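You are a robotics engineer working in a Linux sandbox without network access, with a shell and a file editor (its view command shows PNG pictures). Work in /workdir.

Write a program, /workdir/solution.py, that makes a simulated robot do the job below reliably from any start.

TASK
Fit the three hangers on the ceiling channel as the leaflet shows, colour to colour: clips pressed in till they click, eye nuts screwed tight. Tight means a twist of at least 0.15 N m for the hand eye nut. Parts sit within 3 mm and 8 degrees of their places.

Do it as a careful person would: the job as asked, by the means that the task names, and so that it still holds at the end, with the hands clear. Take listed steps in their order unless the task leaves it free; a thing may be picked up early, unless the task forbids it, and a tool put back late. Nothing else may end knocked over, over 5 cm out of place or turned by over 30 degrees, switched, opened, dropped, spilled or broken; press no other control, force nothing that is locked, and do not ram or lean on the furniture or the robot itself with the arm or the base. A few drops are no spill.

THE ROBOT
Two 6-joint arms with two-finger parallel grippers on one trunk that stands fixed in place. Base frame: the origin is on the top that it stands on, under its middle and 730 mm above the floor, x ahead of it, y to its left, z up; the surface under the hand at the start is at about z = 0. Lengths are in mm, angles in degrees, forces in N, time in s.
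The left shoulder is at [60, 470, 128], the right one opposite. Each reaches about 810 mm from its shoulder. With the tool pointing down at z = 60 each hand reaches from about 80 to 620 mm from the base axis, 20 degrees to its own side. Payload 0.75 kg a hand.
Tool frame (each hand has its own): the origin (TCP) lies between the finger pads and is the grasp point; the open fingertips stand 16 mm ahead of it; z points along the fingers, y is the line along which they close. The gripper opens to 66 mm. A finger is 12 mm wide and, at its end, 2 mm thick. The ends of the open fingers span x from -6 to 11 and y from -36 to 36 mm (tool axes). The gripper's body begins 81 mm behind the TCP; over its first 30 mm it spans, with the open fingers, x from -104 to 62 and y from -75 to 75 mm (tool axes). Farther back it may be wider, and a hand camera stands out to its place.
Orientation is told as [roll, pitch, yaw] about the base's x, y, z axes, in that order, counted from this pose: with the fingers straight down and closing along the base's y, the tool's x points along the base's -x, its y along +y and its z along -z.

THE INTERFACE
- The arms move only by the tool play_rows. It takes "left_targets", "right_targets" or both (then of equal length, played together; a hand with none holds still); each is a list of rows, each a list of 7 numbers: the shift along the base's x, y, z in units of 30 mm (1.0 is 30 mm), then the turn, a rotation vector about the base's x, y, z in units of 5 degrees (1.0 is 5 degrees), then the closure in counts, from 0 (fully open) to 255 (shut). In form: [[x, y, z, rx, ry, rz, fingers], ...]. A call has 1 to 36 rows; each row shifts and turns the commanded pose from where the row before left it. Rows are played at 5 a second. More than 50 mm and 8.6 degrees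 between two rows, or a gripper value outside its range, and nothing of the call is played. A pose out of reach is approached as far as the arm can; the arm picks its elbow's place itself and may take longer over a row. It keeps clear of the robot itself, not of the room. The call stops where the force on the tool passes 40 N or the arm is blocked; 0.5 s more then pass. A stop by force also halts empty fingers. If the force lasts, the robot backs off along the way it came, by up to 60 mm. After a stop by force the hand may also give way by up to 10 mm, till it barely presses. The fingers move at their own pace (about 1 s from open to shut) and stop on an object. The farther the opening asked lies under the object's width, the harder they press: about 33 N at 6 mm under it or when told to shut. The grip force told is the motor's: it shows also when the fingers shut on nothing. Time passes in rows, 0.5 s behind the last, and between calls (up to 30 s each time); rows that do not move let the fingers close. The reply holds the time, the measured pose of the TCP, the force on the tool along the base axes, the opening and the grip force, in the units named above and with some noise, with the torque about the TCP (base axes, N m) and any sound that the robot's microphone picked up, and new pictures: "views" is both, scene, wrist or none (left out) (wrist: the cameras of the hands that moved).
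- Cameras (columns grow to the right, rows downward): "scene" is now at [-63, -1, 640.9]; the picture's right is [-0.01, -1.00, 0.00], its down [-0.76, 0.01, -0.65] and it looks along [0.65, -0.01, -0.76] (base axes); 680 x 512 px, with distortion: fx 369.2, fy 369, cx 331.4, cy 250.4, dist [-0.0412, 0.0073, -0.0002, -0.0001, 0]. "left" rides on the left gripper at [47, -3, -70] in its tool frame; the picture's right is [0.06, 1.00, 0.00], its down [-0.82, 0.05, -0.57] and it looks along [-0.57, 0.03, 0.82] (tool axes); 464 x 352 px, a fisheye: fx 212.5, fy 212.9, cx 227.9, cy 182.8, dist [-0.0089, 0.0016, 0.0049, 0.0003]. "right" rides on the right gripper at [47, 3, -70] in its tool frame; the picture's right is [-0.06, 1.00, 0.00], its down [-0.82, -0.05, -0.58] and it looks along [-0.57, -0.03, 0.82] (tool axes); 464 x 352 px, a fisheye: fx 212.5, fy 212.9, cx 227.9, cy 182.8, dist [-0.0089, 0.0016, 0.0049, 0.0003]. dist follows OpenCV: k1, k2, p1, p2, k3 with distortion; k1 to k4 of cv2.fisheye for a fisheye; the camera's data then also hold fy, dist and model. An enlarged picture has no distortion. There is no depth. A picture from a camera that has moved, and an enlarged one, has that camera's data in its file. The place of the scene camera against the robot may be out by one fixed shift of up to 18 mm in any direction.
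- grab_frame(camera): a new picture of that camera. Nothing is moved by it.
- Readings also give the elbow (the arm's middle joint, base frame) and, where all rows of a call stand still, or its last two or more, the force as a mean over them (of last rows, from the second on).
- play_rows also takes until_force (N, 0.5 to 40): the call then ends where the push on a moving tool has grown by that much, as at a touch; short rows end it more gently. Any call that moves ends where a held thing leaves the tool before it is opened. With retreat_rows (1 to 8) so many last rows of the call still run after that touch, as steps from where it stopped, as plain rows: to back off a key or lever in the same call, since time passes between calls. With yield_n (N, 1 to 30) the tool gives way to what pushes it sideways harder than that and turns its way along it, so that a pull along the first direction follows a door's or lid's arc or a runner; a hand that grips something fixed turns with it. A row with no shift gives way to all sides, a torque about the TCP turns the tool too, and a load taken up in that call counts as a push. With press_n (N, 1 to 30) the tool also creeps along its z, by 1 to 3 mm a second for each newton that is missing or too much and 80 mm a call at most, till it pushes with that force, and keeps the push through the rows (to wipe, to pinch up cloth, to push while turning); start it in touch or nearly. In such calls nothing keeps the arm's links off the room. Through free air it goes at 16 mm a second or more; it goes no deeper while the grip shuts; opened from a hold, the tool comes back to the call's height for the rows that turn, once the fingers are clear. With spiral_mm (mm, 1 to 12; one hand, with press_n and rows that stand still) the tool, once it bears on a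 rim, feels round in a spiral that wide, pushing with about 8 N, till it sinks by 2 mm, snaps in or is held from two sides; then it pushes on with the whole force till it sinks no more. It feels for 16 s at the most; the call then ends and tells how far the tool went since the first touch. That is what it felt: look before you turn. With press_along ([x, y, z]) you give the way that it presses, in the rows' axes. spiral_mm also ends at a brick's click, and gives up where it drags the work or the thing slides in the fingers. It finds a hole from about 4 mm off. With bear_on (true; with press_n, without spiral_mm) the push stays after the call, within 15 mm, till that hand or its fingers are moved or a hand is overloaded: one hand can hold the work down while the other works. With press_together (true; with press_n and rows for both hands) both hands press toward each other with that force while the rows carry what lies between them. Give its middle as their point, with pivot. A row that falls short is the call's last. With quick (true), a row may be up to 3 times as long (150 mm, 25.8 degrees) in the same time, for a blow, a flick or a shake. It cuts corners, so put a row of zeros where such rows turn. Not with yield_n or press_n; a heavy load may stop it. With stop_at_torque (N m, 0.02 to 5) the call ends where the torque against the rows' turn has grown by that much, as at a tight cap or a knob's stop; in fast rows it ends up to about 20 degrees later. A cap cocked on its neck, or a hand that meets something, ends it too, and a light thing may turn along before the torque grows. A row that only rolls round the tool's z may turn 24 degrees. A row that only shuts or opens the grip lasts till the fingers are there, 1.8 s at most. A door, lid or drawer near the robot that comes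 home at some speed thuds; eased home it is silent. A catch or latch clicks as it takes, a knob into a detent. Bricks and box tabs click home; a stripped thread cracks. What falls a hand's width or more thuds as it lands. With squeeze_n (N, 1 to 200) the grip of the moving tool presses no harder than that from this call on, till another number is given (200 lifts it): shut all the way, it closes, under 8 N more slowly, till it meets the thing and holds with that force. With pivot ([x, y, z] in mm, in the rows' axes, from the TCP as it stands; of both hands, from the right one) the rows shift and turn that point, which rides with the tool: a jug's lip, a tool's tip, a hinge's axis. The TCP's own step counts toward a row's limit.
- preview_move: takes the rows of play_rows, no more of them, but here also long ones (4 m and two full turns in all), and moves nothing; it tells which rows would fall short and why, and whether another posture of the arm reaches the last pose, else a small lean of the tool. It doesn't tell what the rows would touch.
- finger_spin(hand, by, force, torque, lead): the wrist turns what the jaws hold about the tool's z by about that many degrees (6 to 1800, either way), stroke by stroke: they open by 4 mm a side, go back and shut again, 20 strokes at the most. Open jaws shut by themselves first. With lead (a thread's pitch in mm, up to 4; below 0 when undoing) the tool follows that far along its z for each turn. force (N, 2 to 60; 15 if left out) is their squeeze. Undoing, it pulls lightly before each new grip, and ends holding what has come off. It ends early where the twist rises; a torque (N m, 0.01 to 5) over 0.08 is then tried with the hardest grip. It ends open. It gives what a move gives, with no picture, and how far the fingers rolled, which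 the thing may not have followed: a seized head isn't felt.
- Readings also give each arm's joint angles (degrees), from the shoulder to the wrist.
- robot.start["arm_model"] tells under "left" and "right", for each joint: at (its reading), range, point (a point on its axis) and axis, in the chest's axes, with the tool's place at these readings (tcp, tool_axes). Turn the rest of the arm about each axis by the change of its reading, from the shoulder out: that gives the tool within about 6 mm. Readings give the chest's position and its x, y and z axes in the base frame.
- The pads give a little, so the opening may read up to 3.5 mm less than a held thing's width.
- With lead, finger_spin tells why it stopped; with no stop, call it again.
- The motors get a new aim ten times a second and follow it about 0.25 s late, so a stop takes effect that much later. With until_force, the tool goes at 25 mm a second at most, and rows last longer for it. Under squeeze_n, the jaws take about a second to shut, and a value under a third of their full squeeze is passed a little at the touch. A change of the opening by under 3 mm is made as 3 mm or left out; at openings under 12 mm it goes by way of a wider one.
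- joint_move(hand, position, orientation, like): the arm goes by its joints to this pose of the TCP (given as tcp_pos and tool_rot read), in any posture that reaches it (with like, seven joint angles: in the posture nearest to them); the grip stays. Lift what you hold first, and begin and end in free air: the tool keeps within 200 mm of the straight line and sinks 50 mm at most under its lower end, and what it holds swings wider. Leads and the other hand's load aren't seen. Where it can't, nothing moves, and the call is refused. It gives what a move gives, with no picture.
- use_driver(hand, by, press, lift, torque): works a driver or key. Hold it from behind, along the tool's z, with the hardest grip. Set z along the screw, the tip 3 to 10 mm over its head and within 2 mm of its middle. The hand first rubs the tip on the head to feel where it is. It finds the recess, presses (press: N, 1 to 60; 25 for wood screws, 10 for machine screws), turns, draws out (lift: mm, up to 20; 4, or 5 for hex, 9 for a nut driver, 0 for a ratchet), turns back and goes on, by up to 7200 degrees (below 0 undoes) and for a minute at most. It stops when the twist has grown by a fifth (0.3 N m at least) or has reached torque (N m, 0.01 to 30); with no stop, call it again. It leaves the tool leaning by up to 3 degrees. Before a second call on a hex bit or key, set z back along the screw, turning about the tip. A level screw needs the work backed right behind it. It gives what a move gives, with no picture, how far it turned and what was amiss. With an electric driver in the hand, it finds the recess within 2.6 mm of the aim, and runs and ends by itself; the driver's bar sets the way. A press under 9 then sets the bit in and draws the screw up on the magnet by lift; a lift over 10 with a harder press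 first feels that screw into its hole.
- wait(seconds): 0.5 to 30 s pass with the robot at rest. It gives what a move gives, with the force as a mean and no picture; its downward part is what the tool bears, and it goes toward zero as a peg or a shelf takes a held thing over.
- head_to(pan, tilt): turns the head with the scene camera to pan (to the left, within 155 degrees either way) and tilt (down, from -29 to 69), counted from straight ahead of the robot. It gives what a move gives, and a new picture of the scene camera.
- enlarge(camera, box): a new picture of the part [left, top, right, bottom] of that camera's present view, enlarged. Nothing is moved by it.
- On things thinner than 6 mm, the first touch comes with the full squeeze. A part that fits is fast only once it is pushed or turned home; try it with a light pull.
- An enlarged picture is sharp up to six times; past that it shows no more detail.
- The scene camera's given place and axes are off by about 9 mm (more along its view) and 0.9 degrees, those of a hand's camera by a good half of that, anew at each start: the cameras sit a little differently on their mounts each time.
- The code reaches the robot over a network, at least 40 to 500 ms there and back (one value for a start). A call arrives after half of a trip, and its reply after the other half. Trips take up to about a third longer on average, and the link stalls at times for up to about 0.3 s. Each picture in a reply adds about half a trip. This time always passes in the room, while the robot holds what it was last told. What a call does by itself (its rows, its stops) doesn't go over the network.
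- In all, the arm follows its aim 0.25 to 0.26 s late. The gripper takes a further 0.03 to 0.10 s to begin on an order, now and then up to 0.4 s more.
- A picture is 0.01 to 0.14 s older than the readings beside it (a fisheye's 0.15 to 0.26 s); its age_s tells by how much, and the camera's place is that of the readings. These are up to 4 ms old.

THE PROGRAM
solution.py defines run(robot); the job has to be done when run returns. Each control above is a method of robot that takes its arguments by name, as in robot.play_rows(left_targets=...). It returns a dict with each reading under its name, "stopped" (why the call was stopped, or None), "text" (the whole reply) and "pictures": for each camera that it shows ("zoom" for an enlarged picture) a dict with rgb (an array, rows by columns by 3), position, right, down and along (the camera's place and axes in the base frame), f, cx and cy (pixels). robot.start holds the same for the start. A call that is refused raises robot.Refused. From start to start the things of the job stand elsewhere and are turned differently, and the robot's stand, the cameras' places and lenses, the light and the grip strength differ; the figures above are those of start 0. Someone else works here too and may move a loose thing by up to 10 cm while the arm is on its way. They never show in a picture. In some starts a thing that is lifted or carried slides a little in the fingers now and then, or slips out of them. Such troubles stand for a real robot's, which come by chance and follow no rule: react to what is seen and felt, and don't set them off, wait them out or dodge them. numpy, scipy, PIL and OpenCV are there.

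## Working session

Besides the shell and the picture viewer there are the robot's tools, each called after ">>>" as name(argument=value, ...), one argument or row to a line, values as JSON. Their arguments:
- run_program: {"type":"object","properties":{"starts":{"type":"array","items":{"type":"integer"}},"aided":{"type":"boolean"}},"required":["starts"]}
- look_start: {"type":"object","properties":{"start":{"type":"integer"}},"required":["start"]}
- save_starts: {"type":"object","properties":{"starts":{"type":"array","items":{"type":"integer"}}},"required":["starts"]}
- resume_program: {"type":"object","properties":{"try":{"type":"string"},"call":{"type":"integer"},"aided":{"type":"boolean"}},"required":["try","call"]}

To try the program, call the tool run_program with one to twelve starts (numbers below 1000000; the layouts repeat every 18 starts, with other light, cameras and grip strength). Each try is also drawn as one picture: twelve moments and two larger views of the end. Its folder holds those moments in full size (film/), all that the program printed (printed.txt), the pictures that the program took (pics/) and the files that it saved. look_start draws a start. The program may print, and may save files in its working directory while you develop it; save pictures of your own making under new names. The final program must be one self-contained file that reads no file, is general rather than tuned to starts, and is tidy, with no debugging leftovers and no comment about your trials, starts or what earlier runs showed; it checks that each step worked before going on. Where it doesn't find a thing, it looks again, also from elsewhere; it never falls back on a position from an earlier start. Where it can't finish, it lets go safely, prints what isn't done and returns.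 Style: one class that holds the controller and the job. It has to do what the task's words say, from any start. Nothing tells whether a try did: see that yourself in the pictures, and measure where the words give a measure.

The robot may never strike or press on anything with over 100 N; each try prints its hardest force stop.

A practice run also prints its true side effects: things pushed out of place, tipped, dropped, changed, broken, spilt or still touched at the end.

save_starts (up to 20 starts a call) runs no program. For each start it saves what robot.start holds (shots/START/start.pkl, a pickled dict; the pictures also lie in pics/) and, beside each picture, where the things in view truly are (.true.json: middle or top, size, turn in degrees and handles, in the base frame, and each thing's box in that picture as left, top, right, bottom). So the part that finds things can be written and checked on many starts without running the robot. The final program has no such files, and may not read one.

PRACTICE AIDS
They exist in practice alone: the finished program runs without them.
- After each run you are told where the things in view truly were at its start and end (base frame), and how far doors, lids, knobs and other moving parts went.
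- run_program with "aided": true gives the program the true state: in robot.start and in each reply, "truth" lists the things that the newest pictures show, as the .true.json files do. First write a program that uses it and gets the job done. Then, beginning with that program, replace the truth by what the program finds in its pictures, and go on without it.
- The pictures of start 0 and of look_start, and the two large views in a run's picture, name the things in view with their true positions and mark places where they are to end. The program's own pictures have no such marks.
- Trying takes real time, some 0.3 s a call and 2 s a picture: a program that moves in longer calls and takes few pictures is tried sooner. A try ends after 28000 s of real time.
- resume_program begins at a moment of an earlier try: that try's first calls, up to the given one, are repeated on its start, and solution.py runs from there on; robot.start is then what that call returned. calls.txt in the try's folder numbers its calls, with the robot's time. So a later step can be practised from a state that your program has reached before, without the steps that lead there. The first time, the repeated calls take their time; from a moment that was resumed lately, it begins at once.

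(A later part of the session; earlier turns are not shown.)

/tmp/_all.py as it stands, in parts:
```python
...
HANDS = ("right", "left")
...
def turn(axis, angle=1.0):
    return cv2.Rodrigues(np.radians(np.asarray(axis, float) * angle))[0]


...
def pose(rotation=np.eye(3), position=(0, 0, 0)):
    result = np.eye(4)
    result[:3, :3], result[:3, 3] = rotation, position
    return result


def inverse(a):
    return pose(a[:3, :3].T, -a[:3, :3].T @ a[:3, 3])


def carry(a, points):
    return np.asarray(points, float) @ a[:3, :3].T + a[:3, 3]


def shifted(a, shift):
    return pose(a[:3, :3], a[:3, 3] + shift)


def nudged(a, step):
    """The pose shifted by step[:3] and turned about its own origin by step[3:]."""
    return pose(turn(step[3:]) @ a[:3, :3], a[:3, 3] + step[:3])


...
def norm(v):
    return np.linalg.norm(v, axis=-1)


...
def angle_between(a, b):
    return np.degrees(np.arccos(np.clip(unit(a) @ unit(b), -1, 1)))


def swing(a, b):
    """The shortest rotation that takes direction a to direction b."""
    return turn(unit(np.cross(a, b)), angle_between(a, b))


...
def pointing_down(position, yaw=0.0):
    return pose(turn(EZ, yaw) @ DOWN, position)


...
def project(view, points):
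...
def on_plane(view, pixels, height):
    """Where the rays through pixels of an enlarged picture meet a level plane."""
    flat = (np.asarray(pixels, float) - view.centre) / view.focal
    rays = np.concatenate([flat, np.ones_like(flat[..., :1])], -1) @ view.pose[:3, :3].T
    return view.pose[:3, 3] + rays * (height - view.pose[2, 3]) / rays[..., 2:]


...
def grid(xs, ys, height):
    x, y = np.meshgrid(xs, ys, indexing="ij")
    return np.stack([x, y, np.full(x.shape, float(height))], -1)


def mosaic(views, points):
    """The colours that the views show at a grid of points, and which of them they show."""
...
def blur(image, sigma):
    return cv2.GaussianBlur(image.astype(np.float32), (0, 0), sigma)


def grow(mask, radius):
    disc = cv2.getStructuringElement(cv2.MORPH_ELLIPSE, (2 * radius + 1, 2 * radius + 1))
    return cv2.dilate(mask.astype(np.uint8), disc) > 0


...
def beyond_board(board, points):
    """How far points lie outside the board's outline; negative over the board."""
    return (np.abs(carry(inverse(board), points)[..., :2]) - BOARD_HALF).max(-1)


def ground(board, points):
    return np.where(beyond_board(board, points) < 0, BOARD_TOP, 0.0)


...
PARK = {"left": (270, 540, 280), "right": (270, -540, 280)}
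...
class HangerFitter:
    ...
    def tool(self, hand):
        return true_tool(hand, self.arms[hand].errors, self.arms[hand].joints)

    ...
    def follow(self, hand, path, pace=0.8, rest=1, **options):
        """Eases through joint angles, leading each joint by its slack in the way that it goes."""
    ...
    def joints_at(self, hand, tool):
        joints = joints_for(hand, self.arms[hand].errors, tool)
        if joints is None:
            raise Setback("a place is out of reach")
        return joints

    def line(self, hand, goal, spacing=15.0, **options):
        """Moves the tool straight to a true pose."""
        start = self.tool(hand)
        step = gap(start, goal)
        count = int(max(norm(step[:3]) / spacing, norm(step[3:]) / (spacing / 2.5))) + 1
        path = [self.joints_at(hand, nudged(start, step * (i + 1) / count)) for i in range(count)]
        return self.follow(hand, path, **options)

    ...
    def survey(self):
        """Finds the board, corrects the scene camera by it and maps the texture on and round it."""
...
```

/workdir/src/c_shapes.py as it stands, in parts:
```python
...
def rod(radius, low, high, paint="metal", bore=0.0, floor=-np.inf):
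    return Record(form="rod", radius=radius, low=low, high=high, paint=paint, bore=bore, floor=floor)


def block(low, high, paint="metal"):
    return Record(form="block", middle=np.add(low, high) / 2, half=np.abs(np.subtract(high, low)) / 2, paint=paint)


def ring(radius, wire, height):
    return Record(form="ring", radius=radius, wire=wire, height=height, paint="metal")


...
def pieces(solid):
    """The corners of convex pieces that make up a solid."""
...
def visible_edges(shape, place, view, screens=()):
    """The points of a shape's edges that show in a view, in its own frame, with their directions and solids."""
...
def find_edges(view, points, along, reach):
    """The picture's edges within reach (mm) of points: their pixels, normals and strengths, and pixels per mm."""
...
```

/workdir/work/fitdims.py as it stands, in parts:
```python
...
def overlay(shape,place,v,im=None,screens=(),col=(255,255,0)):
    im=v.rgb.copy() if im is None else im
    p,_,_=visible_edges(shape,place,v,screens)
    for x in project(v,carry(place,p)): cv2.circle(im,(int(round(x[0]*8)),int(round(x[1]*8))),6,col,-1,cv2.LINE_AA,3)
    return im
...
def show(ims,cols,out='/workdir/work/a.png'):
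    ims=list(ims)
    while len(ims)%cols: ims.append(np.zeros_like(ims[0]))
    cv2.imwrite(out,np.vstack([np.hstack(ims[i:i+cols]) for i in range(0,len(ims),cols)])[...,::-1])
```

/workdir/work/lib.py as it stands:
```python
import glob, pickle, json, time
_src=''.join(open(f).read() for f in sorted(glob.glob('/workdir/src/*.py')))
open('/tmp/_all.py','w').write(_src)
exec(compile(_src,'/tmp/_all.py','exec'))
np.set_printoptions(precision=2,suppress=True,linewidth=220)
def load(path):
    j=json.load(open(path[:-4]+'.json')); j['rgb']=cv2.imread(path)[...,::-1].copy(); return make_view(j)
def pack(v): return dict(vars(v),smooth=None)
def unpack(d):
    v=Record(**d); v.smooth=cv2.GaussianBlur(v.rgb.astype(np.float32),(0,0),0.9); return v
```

View /workdir/work/a.png

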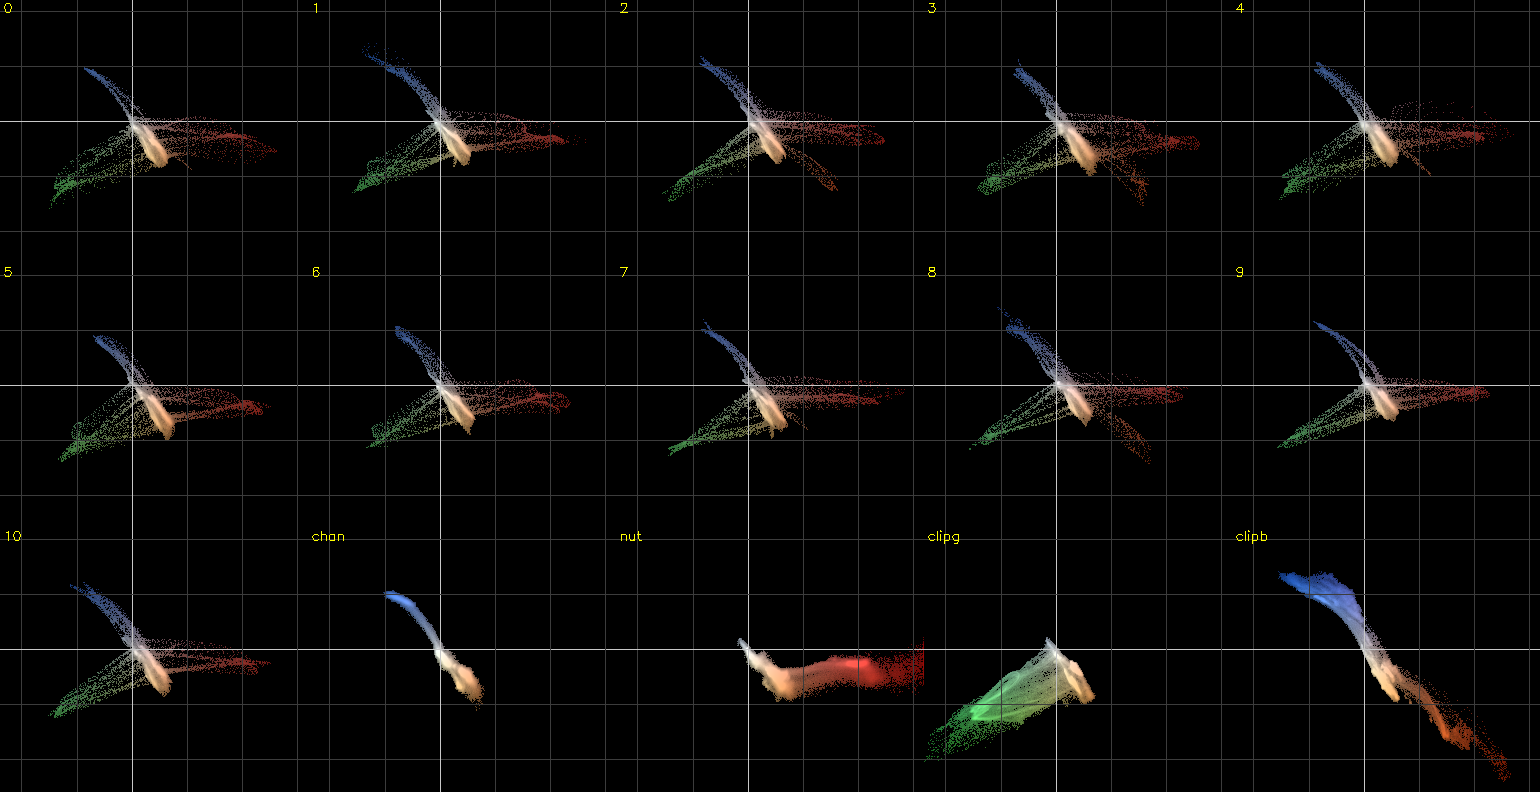

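```bash
cd /workdir; cat > solution.py <<'E'
import sys; sys.path.insert(0,'/workdir/work')
from lib import *
def run(robot):
    s=HangerFitter(robot)
    for h in HANDS:
        T=s.tool(h); s.line(h,shifted(T,[0,0,max(0,250-T[2,3])]))
        s.follow(h,[s.joints_at(h,pointing_down(PARK[h]))])
    V=s.survey()
    r=robot.grab_frame(camera='scene')
    pickle.dump(dict(tiles=[pack(v) for v in V],scene=pack(s.scene),board=s.board,truth=r.get('truth'),joints={h:s.arms[h].joints for h in HANDS}),open('tiles.pkl','wb'))
E
```

```text
(no output)
```

>>> run_program(
  starts=[0,1,2,3,4,5,6,7,8],
  aided=true,
)

```text
start 0: the program ran to its end; ended at 12 s after 12 calls; force stops 0; side effects: none; picture: runs/012_start0/film.png
truly, at the start (base frame, mm): rubber damper middle [464.0, -3.0, 28.0], turned -147.0 degrees; rubber damper middle [481.0, -89.0, 28.0], turned 97.0 degrees; rubber damper middle [469.0, -243.0, 28.0], turned 107.0 degrees; hanger clip middle [192.0, 176.0, 36.0], turned 179.0 degrees; hand eye nut middle [226.0, -336.0, 22.0], turned -23.0 degrees; hanger clip middle [402.0, 357.0, 29.0], turned -5.0 degrees; hand eye nut middle [376.0, -440.0, 22.0], turned -175.0 degrees; hanger clip middle [431.0, 144.0, 36.0], turned 39.0 degrees; hand eye nut middle [343.0, -349.0, 22.0], turned -113.0 degrees; orange work t-shirt middle [542.0, 449.0, 44.0], its own corners (two of the hem, then the upper outer ends) [[550.0, 355.0, 4.0], [523.0, 459.0, 2.0], [671.0, 368.0, 12.0], [483.0, 380.0, 1.0]], the middle of its top edge [574.0, 559.0, 4.0], 12% lying open; ceiling channel middle [278.0, -93.0, 24.0], turned -90.0 degrees; hanger kit board middle [348.0, -93.0, 14.0], turned -90.0 degrees
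truly, at the end (base frame, mm): rubber damper middle [464.0, -3.0, 28.0], turned -147.0 degrees; rubber damper middle [481.0, -89.0, 28.0], turned 97.0 degrees; rubber damper middle [469.0, -243.0, 28.0], turned 107.0 degrees; hanger clip middle [192.0, 176.0, 36.0], turned 179.0 degrees; hand eye nut middle [226.0, -336.0, 22.0], turned -23.0 degrees; hanger clip middle [402.0, 357.0, 29.0], turned -5.0 degrees; hand eye nut middle [376.0, -440.0, 22.0], turned -175.0 degrees; hanger clip middle [431.0, 144.0, 36.0], turned 39.0 degrees; hand eye nut middle [343.0, -349.0, 22.0], turned -113.0 degrees; orange work t-shirt middle [542.0, 449.0, 44.0], its own corners (two of the hem, then the upper outer ends) [[550.0, 355.0, 4.0], [523.0, 459.0, 2.0], [671.0, 368.0, 12.0], [483.0, 380.0, 1.0]], the middle of its top edge [574.0, 559.0, 4.0], 12% lying open

start 1: the program ran to its end; ended at 17 s after 12 calls; force stops 0; side effects: none; picture: runs/012_start1/film.png
truly, at the start (base frame, mm): rubber damper middle [457.0, -141.0, 28.0], turned 102.0 degrees; rubber damper middle [491.0, -205.0, 28.0], turned -17.0 degrees; rubber damper middle [465.0, 44.0, 28.0], turned -98.0 degrees; hanger clip middle [199.0, -86.0, 36.0], turned 15.0 degrees; hand eye nut middle [204.0, -363.0, 20.0], turned 66.0 degrees; hanger clip middle [418.0, 302.0, 36.0], turned -17.0 degrees; hand eye nut middle [451.0, -430.0, 22.0], turned 158.0 degrees; hanger clip middle [325.0, 156.0, 36.0], turned -132.0 degrees; hand eye nut middle [341.0, -469.0, 22.0], turned 102.0 degrees; orange work t-shirt middle [542.0, 449.0, 44.0], its own corners (two of the hem, then the upper outer ends) [[550.0, 355.0, 4.0], [523.0, 459.0, 2.0], [671.0, 368.0, 12.0],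 [483.0, 380.0, 1.0]], the middle of its top edge [574.0, 559.0, 4.0], 12% lying open
truly, at the end (base frame, mm): rubber damper middle [457.0, -141.0, 28.0], turned 102.0 degrees; rubber damper middle [491.0, -205.0, 28.0], turned -17.0 degrees; rubber damper middle [465.0, 44.0, 28.0], turned -98.0 degrees; hanger clip middle [199.0, -86.0, 36.0], turned 15.0 degrees; hand eye nut middle [204.0, -363.0, 20.0], turned 66.0 degrees; hanger clip middle [418.0, 302.0, 36.0], turned -17.0 degrees; hand eye nut middle [451.0, -430.0, 22.0], turned 158.0 degrees; hanger clip middle [325.0, 156.0, 36.0], turned -132.0 degrees; hand eye nut middle [341.0, -469.0, 22.0], turned 102.0 degrees; orange work t-shirt middle [542.0, 449.0, 44.0], its own corners (two of the hem, then the upper outer ends) [[550.0, 355.0, 4.0], [523.0, 459.0, 2.0], [671.0, 368.0, 12.0], [483.0, 380.0, 1.0]], the middle of its top edge [574.0, 559.0, 4.0], 12% lying open

start 2: the program ran to its end; ended at 14 s after 12 calls; force stops 0; side effects: none; picture: runs/012_start2/film.png
truly, at the start (base frame, mm): rubber damper middle [407.0, -266.0, 28.0], turned 152.0 degrees; rubber damper middle [377.0, 94.0, 28.0], turned -40.0 degrees; rubber damper middle [435.0, 99.0, 28.0], turned -80.0 degrees; hanger clip middle [115.0, 184.0, 29.0], turned 73.0 degrees; hand eye nut middle [220.0, -364.0, 22.0], turned -147.0 degrees; hanger clip middle [437.0, 284.0, 36.0], turned 103.0 degrees; hand eye nut middle [383.0, -358.0, 22.0], turned -75.0 degrees; hanger clip middle [444.0, 157.0, 36.0], turned 28.0 degrees; hand eye nut middle [474.0, -321.0, 22.0], turned -165.0 degrees; orange work t-shirt middle [542.0, 449.0, 44.0], its own corners (two of the hem, then the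 upper outer ends) [[550.0, 355.0, 4.0], [523.0, 459.0, 2.0], [671.0, 368.0, 12.0], [483.0, 380.0, 1.0]], the middle of its top edge [574.0, 559.0, 4.0], 12% lying open; ceiling channel middle [278.0, -93.0, 24.0], turned -90.0 degrees; hanger kit board middle [348.0, -93.0, 14.0], turned -90.0 degrees
truly, at the end (base frame, mm): rubber damper middle [407.0, -266.0, 28.0], turned 152.0 degrees; rubber damper middle [377.0, 94.0, 28.0], turned -40.0 degrees; rubber damper middle [435.0, 99.0, 28.0], turned -80.0 degrees; hanger clip middle [115.0, 184.0, 29.0], turned 73.0 degrees; hand eye nut middle [220.0, -364.0, 22.0], turned -147.0 degrees; hanger clip middle [437.0, 284.0, 36.0], turned 103.0 degrees; hand eye nut middle [383.0, -358.0, 22.0], turned -75.0 degrees; hanger clip middle [444.0, 157.0, 36.0], turned 28.0 degrees; hand eye nut middle [474.0, -321.0, 22.0], turned -165.0 degrees; orange work t-shirt middle [542.0, 449.0, 44.0], its own corners (two of the hem, then the upper outer ends) [[550.0, 355.0, 4.0], [523.0, 459.0, 2.0], [671.0, 368.0, 12.0], [483.0, 380.0, 1.0]], the middle of its top edge [574.0, 559.0, 4.0], 12% lying open

start 3: the program ran to its end; ended at 18 s after 12 calls; force stops 0; side effects: none; picture: runs/012_start3/film.png
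truly, at the start (base frame, mm): rubber damper middle [419.0, -141.0, 28.0], turned 61.0 degrees; rubber damper middle [382.0, -235.0, 28.0], turned 75.0 degrees; rubber damper middle [436.0, -63.0, 28.0], turned -15.0 degrees; hanger clip middle [199.0, -44.0, 36.0], turned 32.0 degrees; hand eye nut middle [223.0, -103.0, 22.0], turned -20.0 degrees; hanger clip middle [427.0, 236.0, 36.0], turned -172.0 degrees; hand eye nut middle [390.0, -320.0, 22.0], turned 79.0 degrees; hanger clip middle [447.0, 151.0, 36.0], turned -135.0 degrees; hand eye nut middle [342.0, -366.0, 22.0], turned 112.0 degrees; orange work t-shirt middle [542.0, 449.0, 44.0], its own corners (two of the hem, then the upper outer ends) [[550.0, 355.0, 4.0], [523.0, 459.0, 2.0], [671.0, 368.0, 12.0], [483.0, 380.0, 1.0]], the middle of its top edge [574.0, 559.0, 4.0], 12% lying open; ceiling channel middle [278.0, -93.0, 24.0], turned -90.0 degrees; hanger kit board middle [348.0, -93.0, 14.0], turned -90.0 degrees
truly, at the end (base frame, mm): rubber damper middle [419.0, -141.0, 28.0], turned 61.0 degrees; rubber damper middle [382.0, -235.0, 28.0], turned 75.0 degrees; rubber damper middle [436.0, -63.0, 28.0], turned -15.0 degrees; hanger clip middle [199.0, -44.0, 36.0], turned 32.0 degrees; hand eye nut middle [223.0, -103.0, 22.0], turned -20.0 degrees; hanger clip middle [427.0, 236.0, 36.0], turned -172.0 degrees; hand eye nut middle [390.0, -320.0, 22.0], turned 79.0 degrees; hanger clip middle [447.0, 151.0, 36.0], turned -135.0 degrees; hand eye nut middle [342.0, -366.0, 22.0], turned 112.0 degrees; orange work t-shirt middle [542.0, 449.0, 44.0], its own corners (two of the hem, then the upper outer ends) [[550.0, 355.0, 4.0], [523.0, 459.0, 2.0], [671.0, 368.0, 12.0], [483.0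, 380.0, 1.0]], the middle of its top edge [574.0, 559.0, 4.0], 12% lying open

start 4: the program ran to its end; ended at 12 s after 12 calls; force stops 0; side effects: none; picture: runs/012_start4/film.png
truly, at the start (base frame, mm): rubber damper middle [478.0, -9.0, 28.0], turned -70.0 degrees; rubber damper middle [354.0, -169.0, 28.0], turned -40.0 degrees; rubber damper middle [409.0, 48.0, 28.0], turned 105.0 degrees; hanger clip middle [162.0, 211.0, 21.0], turned 134.0 degrees; hand eye nut middle [179.0, -276.0, 16.0], turned -93.0 degrees; hanger clip middle [368.0, 310.0, 36.0], turned 115.0 degrees; hand eye nut middle [322.0, -403.0, 22.0], turned -166.0 degrees; hanger clip middle [486.0, 205.0, 36.0], turned -87.0 degrees; hand eye nut middle [469.0, -318.0, 22.0], turned 61.0 degrees; orange work t-shirt middle [542.0, 449.0, 44.0], its own corners (two of the hem, then the upper outer ends) [[550.0, 355.0, 4.0], [523.0, 459.0, 2.0], [671.0, 368.0, 12.0], [483.0, 380.0, 1.0]], the middle of its top edge [574.0, 559.0, 4.0], 12% lying open; ceiling channel middle [278.0, -93.0, 24.0], turned -90.0 degrees; hanger kit board middle [348.0, -93.0, 14.0], turned -90.0 degrees
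truly, at the end (base frame, mm): rubber damper middle [478.0, -9.0, 28.0], turned -70.0 degrees; rubber damper middle [354.0, -169.0, 28.0], turned -40.0 degrees; rubber damper middle [409.0, 48.0, 28.0], turned 105.0 degrees; hanger clip middle [162.0, 211.0, 21.0], turned 134.0 degrees; hand eye nut middle [179.0, -276.0, 16.0], turned -93.0 degrees; hanger clip middle [368.0, 310.0, 36.0], turned 115.0 degrees; hand eye nut middle [322.0, -403.0, 22.0], turned -166.0 degrees; hanger clip middle [486.0, 205.0, 36.0], turned -87.0 degrees; hand eye nut middle [469.0, -318.0, 22.0], turned 61.0 degrees; orange work t-shirt middle [542.0, 449.0, 44.0], its own corners (two of the hem, then the upper outer ends) [[550.0, 355.0, 4.0], [523.0, 459.0, 2.0], [671.0, 368.0, 12.0], [483.0, 380.0, 1.0]], the middle of its top edge [574.0, 559.0, 4.0], 12% lying open

start 5: the program ran to its end; ended at 13 s after 12 calls; force stops 0; side effects: none; picture: runs/012_start5/film.png
truly, at the start (base frame, mm): rubber damper middle [431.0, -197.0, 28.0], turned 150.0 degrees; rubber damper middle [468.0, -141.0, 28.0], turned -35.0 degrees; rubber damper middle [365.0, -52.0, 28.0], turned -4.0 degrees; hanger clip middle [183.0, 153.0, 36.0], turned -113.0 degrees; hand eye nut middle [191.0, -363.0, 22.0], turned 4.0 degrees; hanger clip middle [365.0, 303.0, 36.0], turned -154.0 degrees; hand eye nut middle [325.0, -363.0, 22.0], turned 116.0 degrees; hanger clip middle [328.0, 197.0, 36.0], turned 155.0 degrees; hand eye nut middle [455.0, -347.0, 22.0], turned 138.0 degrees; orange work t-shirt middle [542.0, 449.0, 44.0], its own corners (two of the hem, then the upper outer ends) [[550.0, 355.0, 4.0], [523.0, 459.0, 2.0], [671.0, 368.0, 12.0],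 [483.0, 380.0, 1.0]], the middle of its top edge [574.0, 559.0, 4.0], 12% lying open; ceiling channel middle [278.0, -93.0, 24.0], turned -90.0 degrees; hanger kit board middle [348.0, -93.0, 14.0], turned -90.0 degrees
truly, at the end (base frame, mm): rubber damper middle [431.0, -197.0, 28.0], turned 150.0 degrees; rubber damper middle [468.0, -141.0, 28.0], turned -35.0 degrees; rubber damper middle [365.0, -52.0, 28.0], turned -4.0 degrees; hanger clip middle [183.0, 153.0, 36.0], turned -113.0 degrees; hand eye nut middle [191.0, -363.0, 22.0], turned 4.0 degrees; hanger clip middle [365.0, 303.0, 36.0], turned -154.0 degrees; hand eye nut middle [325.0, -363.0, 22.0], turned 116.0 degrees; hanger clip middle [328.0, 197.0, 36.0], turned 155.0 degrees; hand eye nut middle [455.0, -347.0, 22.0], turned 138.0 degrees; orange work t-shirt middle [542.0, 449.0, 44.0], its own corners (two of the hem, then the upper outer ends) [[550.0, 355.0, 4.0], [523.0, 459.0, 2.0], [671.0, 368.0, 12.0], [483.0, 380.0, 1.0]], the middle of its top edge [574.0, 559.0, 4.0], 12% lying open

start 6: the program crashed; ended at 4 s after 2 calls; force stops 0; side effects: none; picture: runs/012_start6/film.png
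truly, at the start (base frame, mm): rubber damper middle [452.0, 66.0, 28.0], turned 53.0 degrees; rubber damper middle [487.0, -234.0, 28.0], turned 147.0 degrees; rubber damper middle [398.0, -134.0, 28.0], turned 130.0 degrees; hanger clip middle [231.0, 142.0, 36.0], turned 70.0 degrees; hand eye nut middle [183.0, -150.0, 17.0], turned -93.0 degrees; hanger clip middle [379.0, 263.0, 36.0], turned -147.0 degrees; hand eye nut middle [345.0, -388.0, 22.0], turned 149.0 degrees; hanger clip middle [306.0, 140.0, 36.0], turned 23.0 degrees; hand eye nut middle [449.0, -368.0, 22.0], turned 44.0 degrees; ceiling channel middle [278.0, -93.0, 24.0], turned -90.0 degrees; hanger kit board middle [348.0, -93.0, 14.0], turned -90.0 degrees; hanger leaflet middle [620.0, -93.0, 133.0], turned -90.0 degrees
truly, at the end (base frame, mm): rubber damper middle [452.0, 66.0, 28.0], turned 53.0 degrees; rubber damper middle [487.0, -234.0, 28.0], turned 147.0 degrees; rubber damper middle [398.0, -134.0, 28.0], turned 130.0 degrees; hanger clip middle [231.0, 142.0, 36.0], turned 70.0 degrees; hand eye nut middle [183.0, -150.0, 17.0], turned -93.0 degrees; hanger clip middle [379.0, 263.0, 36.0], turned -147.0 degrees; hand eye nut middle [345.0, -388.0, 22.0], turned 149.0 degrees; hanger clip middle [306.0, 140.0, 36.0], turned 23.0 degrees; hand eye nut middle [449.0, -368.0, 22.0], turned 44.0 degrees; ceiling channel middle [278.0, -93.0, 24.0], turned -90.0 degrees; hanger kit board middle [348.0, -93.0, 14.0], turned -90.0 degrees; hanger leaflet middle [620.0, -93.0, 133.0], turned -90.0 degrees
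Traceback (most recent call last):
  File "solution.py", line 6, in run
    T=s.tool(h); s.line(h,shifted(T,[0,0,max(0,250-T[2,3])]))
                 ~~~~~~^^^^^^^^^^^^^^^^^^^^^^^^^^^^^^^^^^^^^^
  File "/tmp/_all.py", line 646, in line
    path = [self.joints_at(hand, nudged(start, step * (i + 1) / count)) for i in range(count)]
            ~~~~~~~~~~~~~~^^^^^^^^^^^^^^^^^^^^^^^^^^^^^^^^^^^^^^^^^^^^^
  File "/tmp/_all.py", line 638, in joints_at
    raise Setback("a place is out of reach")
lib.Setback: a place is out of reach

start 7: the program ran to its end; ended at 12 s after 12 calls; force stops 0; side effects: none; picture: runs/012_start7/film.png
truly, at the start (base frame, mm): rubber damper middle [464.0, -11.0, 28.0], turned -178.0 degrees; rubber damper middle [378.0, 109.0, 28.0], turned -174.0 degrees; rubber damper middle [434.0, -244.0, 28.0], turned -102.0 degrees; hanger clip middle [209.0, 76.0, 36.0], turned 91.0 degrees; hand eye nut middle [213.0, -274.0, 22.0], turned 153.0 degrees; hanger clip middle [456.0, 224.0, 36.0], turned 60.0 degrees; hand eye nut middle [453.0, -413.0, 22.0], turned -35.0 degrees; hanger clip middle [389.0, 213.0, 36.0], turned -69.0 degrees; hand eye nut middle [393.0, -363.0, 22.0], turned -90.0 degrees; orange work t-shirt middle [542.0, 449.0, 44.0], its own corners (two of the hem, then the upper outer ends) [[550.0, 355.0, 4.0], [523.0, 459.0, 2.0], [671.0, 368.0, 12.0], [483.0, 380.0, 1.0]], the middle of its top edge [574.0, 559.0, 4.0], 12% lying open
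truly, at the end (base frame, mm): rubber damper middle [464.0, -11.0, 28.0], turned -178.0 degrees; rubber damper middle [378.0, 109.0, 28.0], turned -174.0 degrees; rubber damper middle [434.0, -244.0, 28.0], turned -102.0 degrees; hanger clip middle [209.0, 76.0, 36.0], turned 91.0 degrees; hand eye nut middle [213.0, -274.0, 22.0], turned 153.0 degrees; hanger clip middle [456.0, 224.0, 36.0], turned 60.0 degrees; hand eye nut middle [453.0, -413.0, 22.0], turned -35.0 degrees; hanger clip middle [389.0, 213.0, 36.0], turned -69.0 degrees; hand eye nut middle [393.0, -363.0, 22.0], turned -90.0 degrees; orange work t-shirt middle [542.0, 449.0, 44.0], its own corners (two of the hem, then the upper outer ends) [[550.0, 355.0, 4.0], [523.0, 459.0, 2.0], [671.0, 368.0, 12.0], [483.0, 380.0, 1.0]], the middle of its top edge [574.0, 559.0, 4.0], 12% lying open

start 8: the program ran to its end; ended at 12 s after 12 calls; force stops 0; side effects: none; picture: runs/012_start8/film.png
truly, at the start (base frame, mm): rubber damper middle [340.0, 27.0, 28.0], turned -174.0 degrees; rubber damper middle [432.0, -25.0, 28.0], turned -77.0 degrees; rubber damper middle [361.0, 76.0, 28.0], turned 44.0 degrees; hanger clip middle [266.0, 140.0, 36.0], turned 134.0 degrees; hand eye nut middle [244.0, -315.0, 26.0], turned 26.0 degrees; hanger clip middle [433.0, 280.0, 36.0], turned -75.0 degrees; hand eye nut middle [302.0, -411.0, 22.0], turned -82.0 degrees; hanger clip middle [484.0, 179.0, 36.0], turned 43.0 degrees; hand eye nut middle [364.0, -445.0, 22.0], turned -71.0 degrees; orange work t-shirt middle [542.0, 449.0, 44.0], its own corners (two of the hem, then the upper outer ends) [[550.0, 355.0, 4.0], [523.0, 459.0, 2.0], [671.0, 368.0, 12.0], [483.0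, 380.0, 1.0]], the middle of its top edge [574.0, 559.0, 4.0], 12% lying open; ceiling channel middle [278.0, -93.0, 24.0], turned -90.0 degrees; hanger kit board middle [348.0, -93.0, 14.0], turned -90.0 degrees
truly, at the end (base frame, mm): rubber damper middle [340.0, 27.0, 28.0], turned -174.0 degrees; rubber damper middle [432.0, -25.0, 28.0], turned -77.0 degrees; rubber damper middle [361.0, 76.0, 28.0], turned 44.0 degrees; hanger clip middle [266.0, 140.0, 36.0], turned 134.0 degrees; hand eye nut middle [244.0, -315.0, 26.0], turned 26.0 degrees; hanger clip middle [433.0, 280.0, 36.0], turned -75.0 degrees; hand eye nut middle [302.0, -411.0, 22.0], turned -82.0 degrees; hanger clip middle [484.0, 179.0, 36.0], turned 43.0 degrees; hand eye nut middle [364.0, -445.0, 22.0], turned -71.0 degrees; orange work t-shirt middle [542.0, 449.0, 44.0], its own corners (two of the hem, then the upper outer ends) [[550.0, 355.0, 4.0], [523.0, 459.0, 2.0], [671.0, 368.0, 12.0], [483.0, 380.0, 1.0]], the middle of its top edge [574.0, 559.0, 4.0], 12% lying open
```

```bash
cd /workdir; cat >> src/c_shapes.py <<'E'


def fit_edges(shape, place, looks, spread, reaches, screens=()):
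    """Fits a shape to views. Spread is how far its place is trusted: along, then about the base axes.

    Gives the place, and the share of the shape's edges that lie on edges of the pictures."""
    centre = carry(place, middle_of(shape))
    step, share = np.zeros(6), 0.0

    def moved(trial):
        return nudged(pose(position=centre), trial) @ shifted(place, -centre)

    for reach in reaches:
        at, found = moved(step), []
        for view in looks:
            points, along, _ = visible_edges(shape, at, view, screens)
            if len(points) > 8:
                pixels, normals, strength, scale = find_edges(view, carry(at, points), along @ at[:3, :3].T, reach)
                blur_px = max(reach * scale / 4, 0.5)
                found.append((view, points, pixels, normals, np.minimum(strength / 0.04, 1), blur_px, scale))
        if not found:
            return place, 0.0

        def misses(trial):
            return [((project(view, carry(moved(trial), points)) - pixels) * normals).sum(1)
                    for view, points, pixels, normals, *_ in found]

        def misfit(trial):
            soft = [0.4 * weight * np.sign(miss) * np.sqrt(np.log1p((miss / blur_px) ** 2))
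                    for miss, (*_, weight, blur_px, _) in zip(misses(trial), found)]
            return np.concatenate(soft + [trial / spread])

        step = least_squares(misfit, step, x_scale=np.minimum(spread, 1), max_nfev=8, ftol=1e-3).x
        share = np.mean([np.mean((np.abs(miss) < max(0.35 * scale, 0.7)) * weight)
                         for miss, (*_, weight, _, scale) in zip(misses(step), found)])
    return moved(step), share


def corners_of(shape):
    return np.vstack([piece for solid in shape for piece in pieces(solid)])


def middle_of(shape):
    corners = corners_of(shape)
    return (corners.min(0) + corners.max(0)) / 2


def silhouette(shape, place, view):
    """A picture of a shape: 1 where it is metal and 2 where it is coloured."""
    picture, eye = np.zeros(view.size[::-1], np.uint8), carry(inverse(place), view.pose[:3, 3])
    for solid in sorted(shape, key=lambda s: -abs(eye[2] - pieces(s)[0][:, 2].mean())):
        for pixels in project(view, carry(place, pieces(solid))):
            hull = cv2.convexHull((np.clip(pixels, -3000, 3000) * 8).astype(np.int32))
            cv2.fillConvexPoly(picture, hull, 1 if solid.paint == "metal" else 2, shift=3)
    return picture
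E
cat > src/d_parts.py <<'E'


# ---------------------------------------------------------------- the parts, and finding them

# A part's z is its axis, from its foot up. A seat's x runs along the channel, from the board under the mark's middle.
SHAPES = {
    "clip": [block((-19.75, -16.8, 0.2), (19.75, 16.8, 18.7)), rod(19.35, 18.7, 32.7, "colour", 15.7, 22),
             rod(3.05, 22, 56.7), rod(2.1, 56.7, 57.7)],
    "damper": [rod(15, 2.5, 9.6, "colour"), rod(15, 16.4, 23.5, "colour"), rod(13.7, 0, 26, "colour", 3.6)],
    "nut": [rod(12, 0, 3.1), rod(7, 3.1, 20.9), rod(3.05, 20.9, 51), ring(11.9, 3, 65)]}
SEAT = [block((-12, -12, 1.1), (12, 12, 1.2), "colour")] + [solid for s in (-1, 1) for solid in (
    block((s * 21.25, -8, 1.2), (s * 22.75, 8, 4.2)), block((-45, s * 17.8, 17), (45, s * 22.5, 18)),
    block((-45, s * 21, 0), (45, s * 22.5, 17)))]
CHANNEL = [block((-48, -180, 0), (-93, 180, 33))]
LEAFLET = [block((168, -225, 0), (420, 225, 40)), block((190, -225, 0), (420, 225, 110)),
           block((230, -225, 0), (420, 225, 190)), block((270, -225, 0), (420, 225, 280))]
COLOURS = ("green", "blue", "red")
# How a part can rest: its tilt, its roll about its axis, the height of its middle, and the turn that repeats its look.
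RESTS = {"clip": ((0, 0, 29, 180), (81, 90, 21, 360), (90, 0, 20, 360)),
         "damper": ((0, 0, 13, 15), (90, 0, 15, 180)),
         "nut": ((0, 0, 40, 180), (97, 90, 7, 360))}


def resting(kind, rest, yaw, middle):
    rotation = turn(EZ, yaw) @ turn(EY, rest[0]) @ turn(EZ, rest[1])
    return pose(rotation, middle - rotation @ middle_of(SHAPES[kind]))


def tilt_of(place):
    return angle_between(place[:3, 2], EZ)


def warmth(colours):
    return np.log((colours[..., 0] + 6) / (colours[..., 2] + 6))


def evidence_of(colours, board_colour):
    """For each paint, from -1 to 1, how surely each pixel shows it."""
    r, g, b = np.moveaxis(np.log(colours + 6), -1, 0)
    cast = warmth(board_colour) - 0.31
    leads = {"green": 2 * g - r - b - 0.5, "blue": b - r + cast - 0.25, "red": np.minimum(r + b - 2 * g - 0.35, r - b - 0.5),
             "cloth": np.minimum(r - b - 0.95, 0.3 - np.abs(r + b - 2 * g))}
    evidence = {paint: np.clip(lead / 0.15, -1, 1) for paint, lead in leads.items()}
    light = np.log(colours.mean(-1) + 6) - np.log(board_colour.mean() + 6)
    grey = (0.19 + cast - (r - b)) / 0.05 + np.clip(light / 0.25, -4, 1.5)
    evidence["metal"] = np.minimum(np.clip(grey, -1, 1), -np.max(list(evidence.values()), 0))
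    return evidence


def close_up(views, target, half=75):
    """A picture made from views with one eye, that looks at a target with one pixel to the millimetre."""
    eye = views[0].pose[:3, 3]
    aimed = pose(swing(views[0].pose[:3, 2], target - eye) @ views[0].pose[:3, :3], eye)
    distance = norm(target - eye)
    view = Record(pose=aimed, size=np.array([2 * half + 1] * 2), model=None, dist=None, hidden=None,
                  focal=np.array([distance] * 2), centre=np.array([half, half], float))
    view.points = carry(aimed, grid(np.arange(-half, half + 1), np.arange(-half, half + 1), distance).swapaxes(0, 1))
    view.smooth, view.seen = mosaic(views, view.points)
    return view


def best_rest(view, evidence, kind, colour, board, reach):
    """The resting place near the middle of a close-up at which a part explains it best, and how well."""
    target, half = carry(view.pose, EZ * view.focal[0]), int(view.centre[0])
    maps = [cv2.copyMakeBorder(evidence[paint].astype(np.float32), *[reach] * 4, cv2.BORDER_CONSTANT)
            for paint in ("metal", colour or "metal")]
    best = (-np.inf, None)
    for rest in RESTS[kind]:
        height = ground(board, target) + rest[2]
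        for yaw in np.arange(0, rest[3], 7.5 if kind == "nut" else 15):
            place = resting(kind, rest, yaw, on_plane(view, view.centre, height))
            picture = silhouette(SHAPES[kind], place, view)
            x, y, w, h = cv2.boundingRect(grow(picture, 3).astype(np.uint8))
            picture, scores = picture[y:y + h, x:x + w], 0
            rim = grow(picture, 3) & ~grow(picture, 1)
            for paint, image in zip((1, 2), maps):
                if paint in picture:
                    window = image[y:y + h + 2 * reach, x:x + w + 2 * reach]
                    scores = scores + cv2.matchTemplate(window, (picture == paint).astype(np.float32), cv2.TM_CCORR)
                    scores = scores - cv2.matchTemplate(np.maximum(window, 0), rim.astype(np.float32), cv2.TM_CCORR)
            i, j = np.unravel_index(scores.argmax(), scores.shape)
            if scores[i, j] > best[0]:
                pixel = np.array([j, i]) - reach + half
                middle = on_plane(view, pixel, ground(board, on_plane(view, pixel, height)) + rest[2])
                best = (scores[i, j], resting(kind, rest, yaw, middle), np.count_nonzero(picture))
    return Record(kind=kind, colour=colour, place=best[1], score=best[0], share=best[0] / best[2])


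def blobs(mask, points, least):
    """Points spread over the larger patches of a mask."""
    count, labels, stats, _ = cv2.connectedComponentsWithStats(mask.astype(np.uint8))
    seeds = []
    for label in np.nonzero(stats[1:, 4] >= least)[0] + 1:
        patch = points[labels == label]
        seed = patch.mean(0)
        while len(patch) >= least:
            seeds.append(seed)
            patch = patch[norm(patch - seed) > 42]
            seed = patch[norm(patch - patch[:1]) < 50].mean(0) if len(patch) else None
    return seeds


def find_parts(views, board, board_colour, wanted, screens):
    """The loose parts that the scene camera's views show; wanted lists their kinds and colours."""
    def evidence_at(view, colours, seen, covers):
        evidence = evidence_of(colours, board_colour)
        for paint, image in evidence.items():
            image[~seen] = -0.2
            for covered, paints in covers:
                if paint in paints:
                    image[covered] = np.minimum(image[covered], -0.2)
        return evidence

    def covers_in(view, things):
        return [(grow(silhouette(shape, place, view), 2), paints) for shape, place, paints in things]

    overview = close_up(views, carry(board, (-20, 30, 30)), 520)
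    at = on_plane(overview, grid(*[np.arange(overview.size[0])] * 2, 0).swapaxes(0, 1)[..., :2], 28)
    seen = overview.seen & (beyond_board(board, at) < 190)
    evidence = evidence_at(overview, overview.smooth, seen, covers_in(overview, screens))
    trials = []
    for kind, colour in dict.fromkeys(wanted):
        for seed in blobs(blur(evidence[colour or "metal"], 1) > 0.2, at, 60):
            trials.append(Record(kind=kind, colour=colour, view=close_up(views, seed), part=None))
    parts, wanted, screens = [], list(wanted), list(screens)
    while True:
        trials = [trial for trial in trials if (trial.kind, trial.colour) in wanted]
        for trial in trials:
            if trial.part is None:
                view = trial.view
                evidence = evidence_at(view, view.smooth, view.seen, covers_in(view, screens))
                trial.part = best_rest(view, evidence, trial.kind, trial.colour, board, 30)
        if not trials:
            return parts
        part = max((trial.part for trial in trials), key=lambda p: p.score * max(p.share, 0))
        if part.share < 0.15:
            return parts
        parts.append(part)
        wanted.remove((part.kind, part.colour))
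        screens.append((SHAPES[part.kind], part.place, ("metal", part.colour)))
        for trial in trials:
            if norm(trial.part.place[:3, 3] - part.place[:3, 3]) < 120:
                trial.part = None
E
cat > work/t_find.py <<'E'
from fitdims import *
ims=[]
for f in sys.argv[1:]:
    D=pickle.load(open(f,'rb')); V=[unpack(v) for v in D['tiles']]; B=D['board']; t0=time.time()
    c,seen=mosaic(V,carry(B,grid(np.arange(-150,150,4),np.arange(-400,400,4),15))); bc=np.median(c[seen],0)
    screens=[(LEAFLET,B,COLOURS+('metal',)),(CHANNEL,B,COLOURS+('metal',))]
    P=find_parts(V,B,bc,[(k,c) for k in ('clip','damper') for c in COLOURS]+[('nut',None)]*3,screens)
    t1=time.time(); T=[t for t in D['truth']]
    ov=close_up(V,carry(B,(-20,0,30)),500); ov.rgb=ov.smooth.astype(np.uint8); im=ov.rgb.copy(); out=[]
    for p in P:
        v=close_up(V,carry(p.place,middle_of(SHAPES[p.kind])))
        pl,sh=fit_edges(SHAPES[p.kind],p.place,V,np.array([5,5,1.5,4,4,10]),(4,2.5,1.5,1))
        overlay(SHAPES[p.kind],pl,ov,im)
        m=carry(pl,middle_of(SHAPES[p.kind])); tt=min(T,key=lambda t:norm(t['centre']-m))
        out.append((p,sh,m-tt['centre'],tilt_of(pl),tt))
    off=np.median([o[2] for o in out],0)*[1,1,0]
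    print(f,len(P),'time %.1f %.1f'%(t1-t0,time.time()-t1),off)
    for p,sh,d,tl,tt in out:
        if p.share<0.5 or sh<0.5 or norm(d-off)>4 or abs(tl-tt['tilt'])>6 or p.kind not in tt['name']: print('  ',p.kind,p.colour,'%d %.2f edge %.2f'%(p.score,p.share,sh),d-off,round(tl),tt['tilt'],tt['name'])
    ims.append(cv2.resize(im[300:700],None,fx=.8,fy=.8,interpolation=cv2.INTER_AREA))
show(ims,2)
E
cd work; python t_find.py ../runs/012_start[0-578]/tiles.pkl
```

```text
../runs/012_start0/tiles.pkl 8 time 19.5 1.2 [-13.92  13.89  -0.  ]
   damper green 962 0.95 edge 0.64 [ 2.89  4.45 -0.31] 1 0 rubber damper
   damper red 844 0.83 edge 0.71 [10.96  4.74 -0.13] 2 0 rubber damper
   damper blue 732 0.75 edge 0.37 [ -2.09   0.91 -14.43] 93 0 hanger clip
   nut None 729 0.72 edge 0.59 [18.35 -0.91 -0.53] 96 97 hand eye nut
   clip green 913 0.48 edge 0.74 [ 0.72 -2.57 -0.31] 82 81 hanger clip
   nut None 642 0.66 edge 0.09 [-121.13 -100.37   17.93] 1 97 hand eye nut
   nut None 673 0.68 edge 0.07 [-120.76 -131.94   17.92] 1 97 hand eye nut
   clip red 566 0.31 edge 0.89 [-0.72  2.66 -0.79] 81 81 hanger clip
../runs/012_start1/tiles.pkl 9 time 24.2 1.3 [14.25 18.59  0.  ]
   damper blue 863 0.84 edge 0.39 [ 9.57  6.68 -5.85] 86 81 hanger clip
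   clip blue 1060 0.50 edge 0.13 [-34.83  -8.23   6.69] 95 0 rubber damper
   nut None 701 0.69 edge 0.10 [ 5.31 59.08 33.01] 3 97 hand eye nut
   nut None 703 0.68 edge 0.03 [-73.18 -32.19  26.97] 0 0 rubber damper
   nut None 691 0.67 edge 0.05 [ -62.29 -108.47   26.85] 2 0 rubber damper
   clip red 542 0.26 edge 0.64 [-1.16 -0.48  2.41] 83 81 hanger clip
../runs/012_start2/tiles.pkl 9 time 17.8 1.3 [ 12.18 -24.02   0.  ]
   damper blue 942 0.95 edge 0.55 [-3.41 -0.89  4.73] 2 0 rubber damper
   clip blue 974 0.48 edge 0.18 [  1.2  -27.8   -0.98] 88 81 hanger clip
   nut None 650 0.70 edge 0.08 [-18.12 200.13  10.88] 3 0 hanger clip
   nut None 634 0.65 edge 0.05 [   4.57 -227.54   18.2 ] 0 97 hand eye nut
   nut None 635 0.65 edge 0.07 [  16.45 -201.57   18.11] 2 97 hand eye nut
   clip red 891 0.43 edge 0.22 [ 6.05 48.45  6.78] 90 0 rubber damper
../runs/012_start3/tiles.pkl 9 time 24.5 1.3 [-24.36   6.92   0.  ]
   nut None 703 0.69 edge 0.18 [  5.42 -46.19  33.04] 1 97 hand eye nut
   nut None 717 0.69 edge 0.06 [ 46.93 -63.44  32.96] 1 97 hand eye nut
   nut None 711 0.69 edge 0.08 [ 92.22 -82.66  33.06] 1 97 hand eye nut
   clip blue 999 0.48 edge 0.10 [ -7.9  -24.64   7.07] 87 0 rubber damper
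   clip red 560 0.27 edge 0.34 [-4.49  0.   -0.77] 86 81 hanger clip
../runs/012_start4/tiles.pkl 9 time 15.3 1.2 [-12.41 -13.78   0.  ]
   nut None 708 0.69 edge 0.60 [ 5.58 -3.02 -0.59] 96 97 hand eye nut
   nut None 659 0.72 edge 0.15 [-60.19 171.38  18.94] 1 81 hanger clip
   nut None 654 0.62 edge 0.14 [ -75.29 -164.8   -14.98] 100 97 hand eye nut
   clip red 888 0.44 edge 0.68 [-1.73 -1.34 -1.18] 81 81 hanger clip
   clip green 822 0.46 edge 0.79 [3.   0.   1.05] 82 81 hanger clip
   clip blue 330 0.17 edge 0.76 [ 1.56 -2.17 -2.2 ] 81 81 hanger clip
../runs/012_start5/tiles.pkl 8 time 17.3 1.1 [-8.38 -1.25  0.  ]
   clip green 1110 0.54 edge 0.67 [ 5.25  3.09 -8.48] 82 81 hanger clip
   nut None 658 0.69 edge 0.12 [-53.37 -59.78  17.98] 2 97 hand eye nut
   nut None 713 0.75 edge 0.10 [-56.3  -95.19  17.95] 2 97 hand eye nut
   nut None 646 0.69 edge 0.10 [-91.05 -22.24  17.83] 1 97 hand eye nut
   clip red 363 0.18 edge 0.81 [ 0.34 -0.49 -0.42] 81 81 hanger clip
../runs/012_start7/tiles.pkl 9 time 23.9 1.3 [-10.85   6.14   0.  ]
   damper green 945 0.92 edge 0.56 [-0.98  1.3   1.36] 88 0 rubber damper
   clip blue 1223 0.59 edge 0.51 [-0.95 -3.99 -1.63] 79 81 hanger clip
   nut None 806 0.78 edge 0.77 [4.51 1.4  0.98] 102 97 hand eye nut
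   clip green 948 0.50 edge 0.88 [4.01 3.45 1.69] 82 81 hanger clip
   clip red 967 0.49 edge 0.10 [-26.87 -16.2    6.95] 90 0 rubber damper
   nut None 697 0.68 edge 0.03 [ 17.55 -52.57  27.04] 1 0 rubber damper
   nut None 706 0.70 edge 0.05 [ -8.44 -62.89  26.96] 1 0 rubber damper
../runs/012_start8/tiles.pkl 9 time 20.1 1.3 [-3.73 -5.36  0.  ]
   damper red 981 0.95 edge 0.47 [-0.93 -0.07  2.65] 88 0 rubber damper
   damper green 926 0.94 edge 0.60 [-1.95  0.    4.07] 1 0 rubber damper
   damper blue 916 0.91 edge 0.42 [0.   0.17 0.97] 1 0 rubber damper
   nut None 714 0.71 edge 0.61 [ 3.79 -3.56 -0.71] 97 97 hand eye nut
   nut None 664 0.72 edge 0.11 [-154.78  258.68    4.02] 3 81 hanger clip
   clip green 851 0.43 edge 0.87 [-1.34 -1.18  3.63] 81 81 hanger clip
   clip red 382 0.21 edge 0.80 [ 1.63  0.55 -1.13] 81 81 hanger clip
```

```bash
cd /workdir/work; cat > t_ev.py <<'E'
from fitdims import *
ims=[]
for f in sys.argv[1:]:
    D=pickle.load(open(f,'rb')); V=[unpack(v) for v in D['tiles']]; B=D['board']
    c,seen=mosaic(V,carry(B,grid(np.arange(-150,150,4),np.arange(-400,400,4),15))); bc=np.median(c[seen],0)
    ov=close_up(V,carry(B,(-20,0,30)),500); e=evidence_of(ov.smooth,bc)
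    im=ov.smooth.astype(np.uint8)
    m=np.repeat(((e['metal']+1)*100)[...,None],3,-1)
    for k,p in enumerate(('red','green','blue')): m[...,k]=np.maximum(m[...,k],np.clip(e[p],0,1)*255)
    m[silhouette(LEAFLET,B,ov)>0]*=0.5; m[silhouette(CHANNEL,B,ov)>0]*=0.5
    ims+=[cv2.resize(x[280:720],None,fx=.8,fy=.8,interpolation=cv2.INTER_AREA) for x in (im,m.astype(np.uint8))]
show(ims,2)
E
python t_ev.py ../runs/012_start[014]/tiles.pkl
```

```text
(no output)
```

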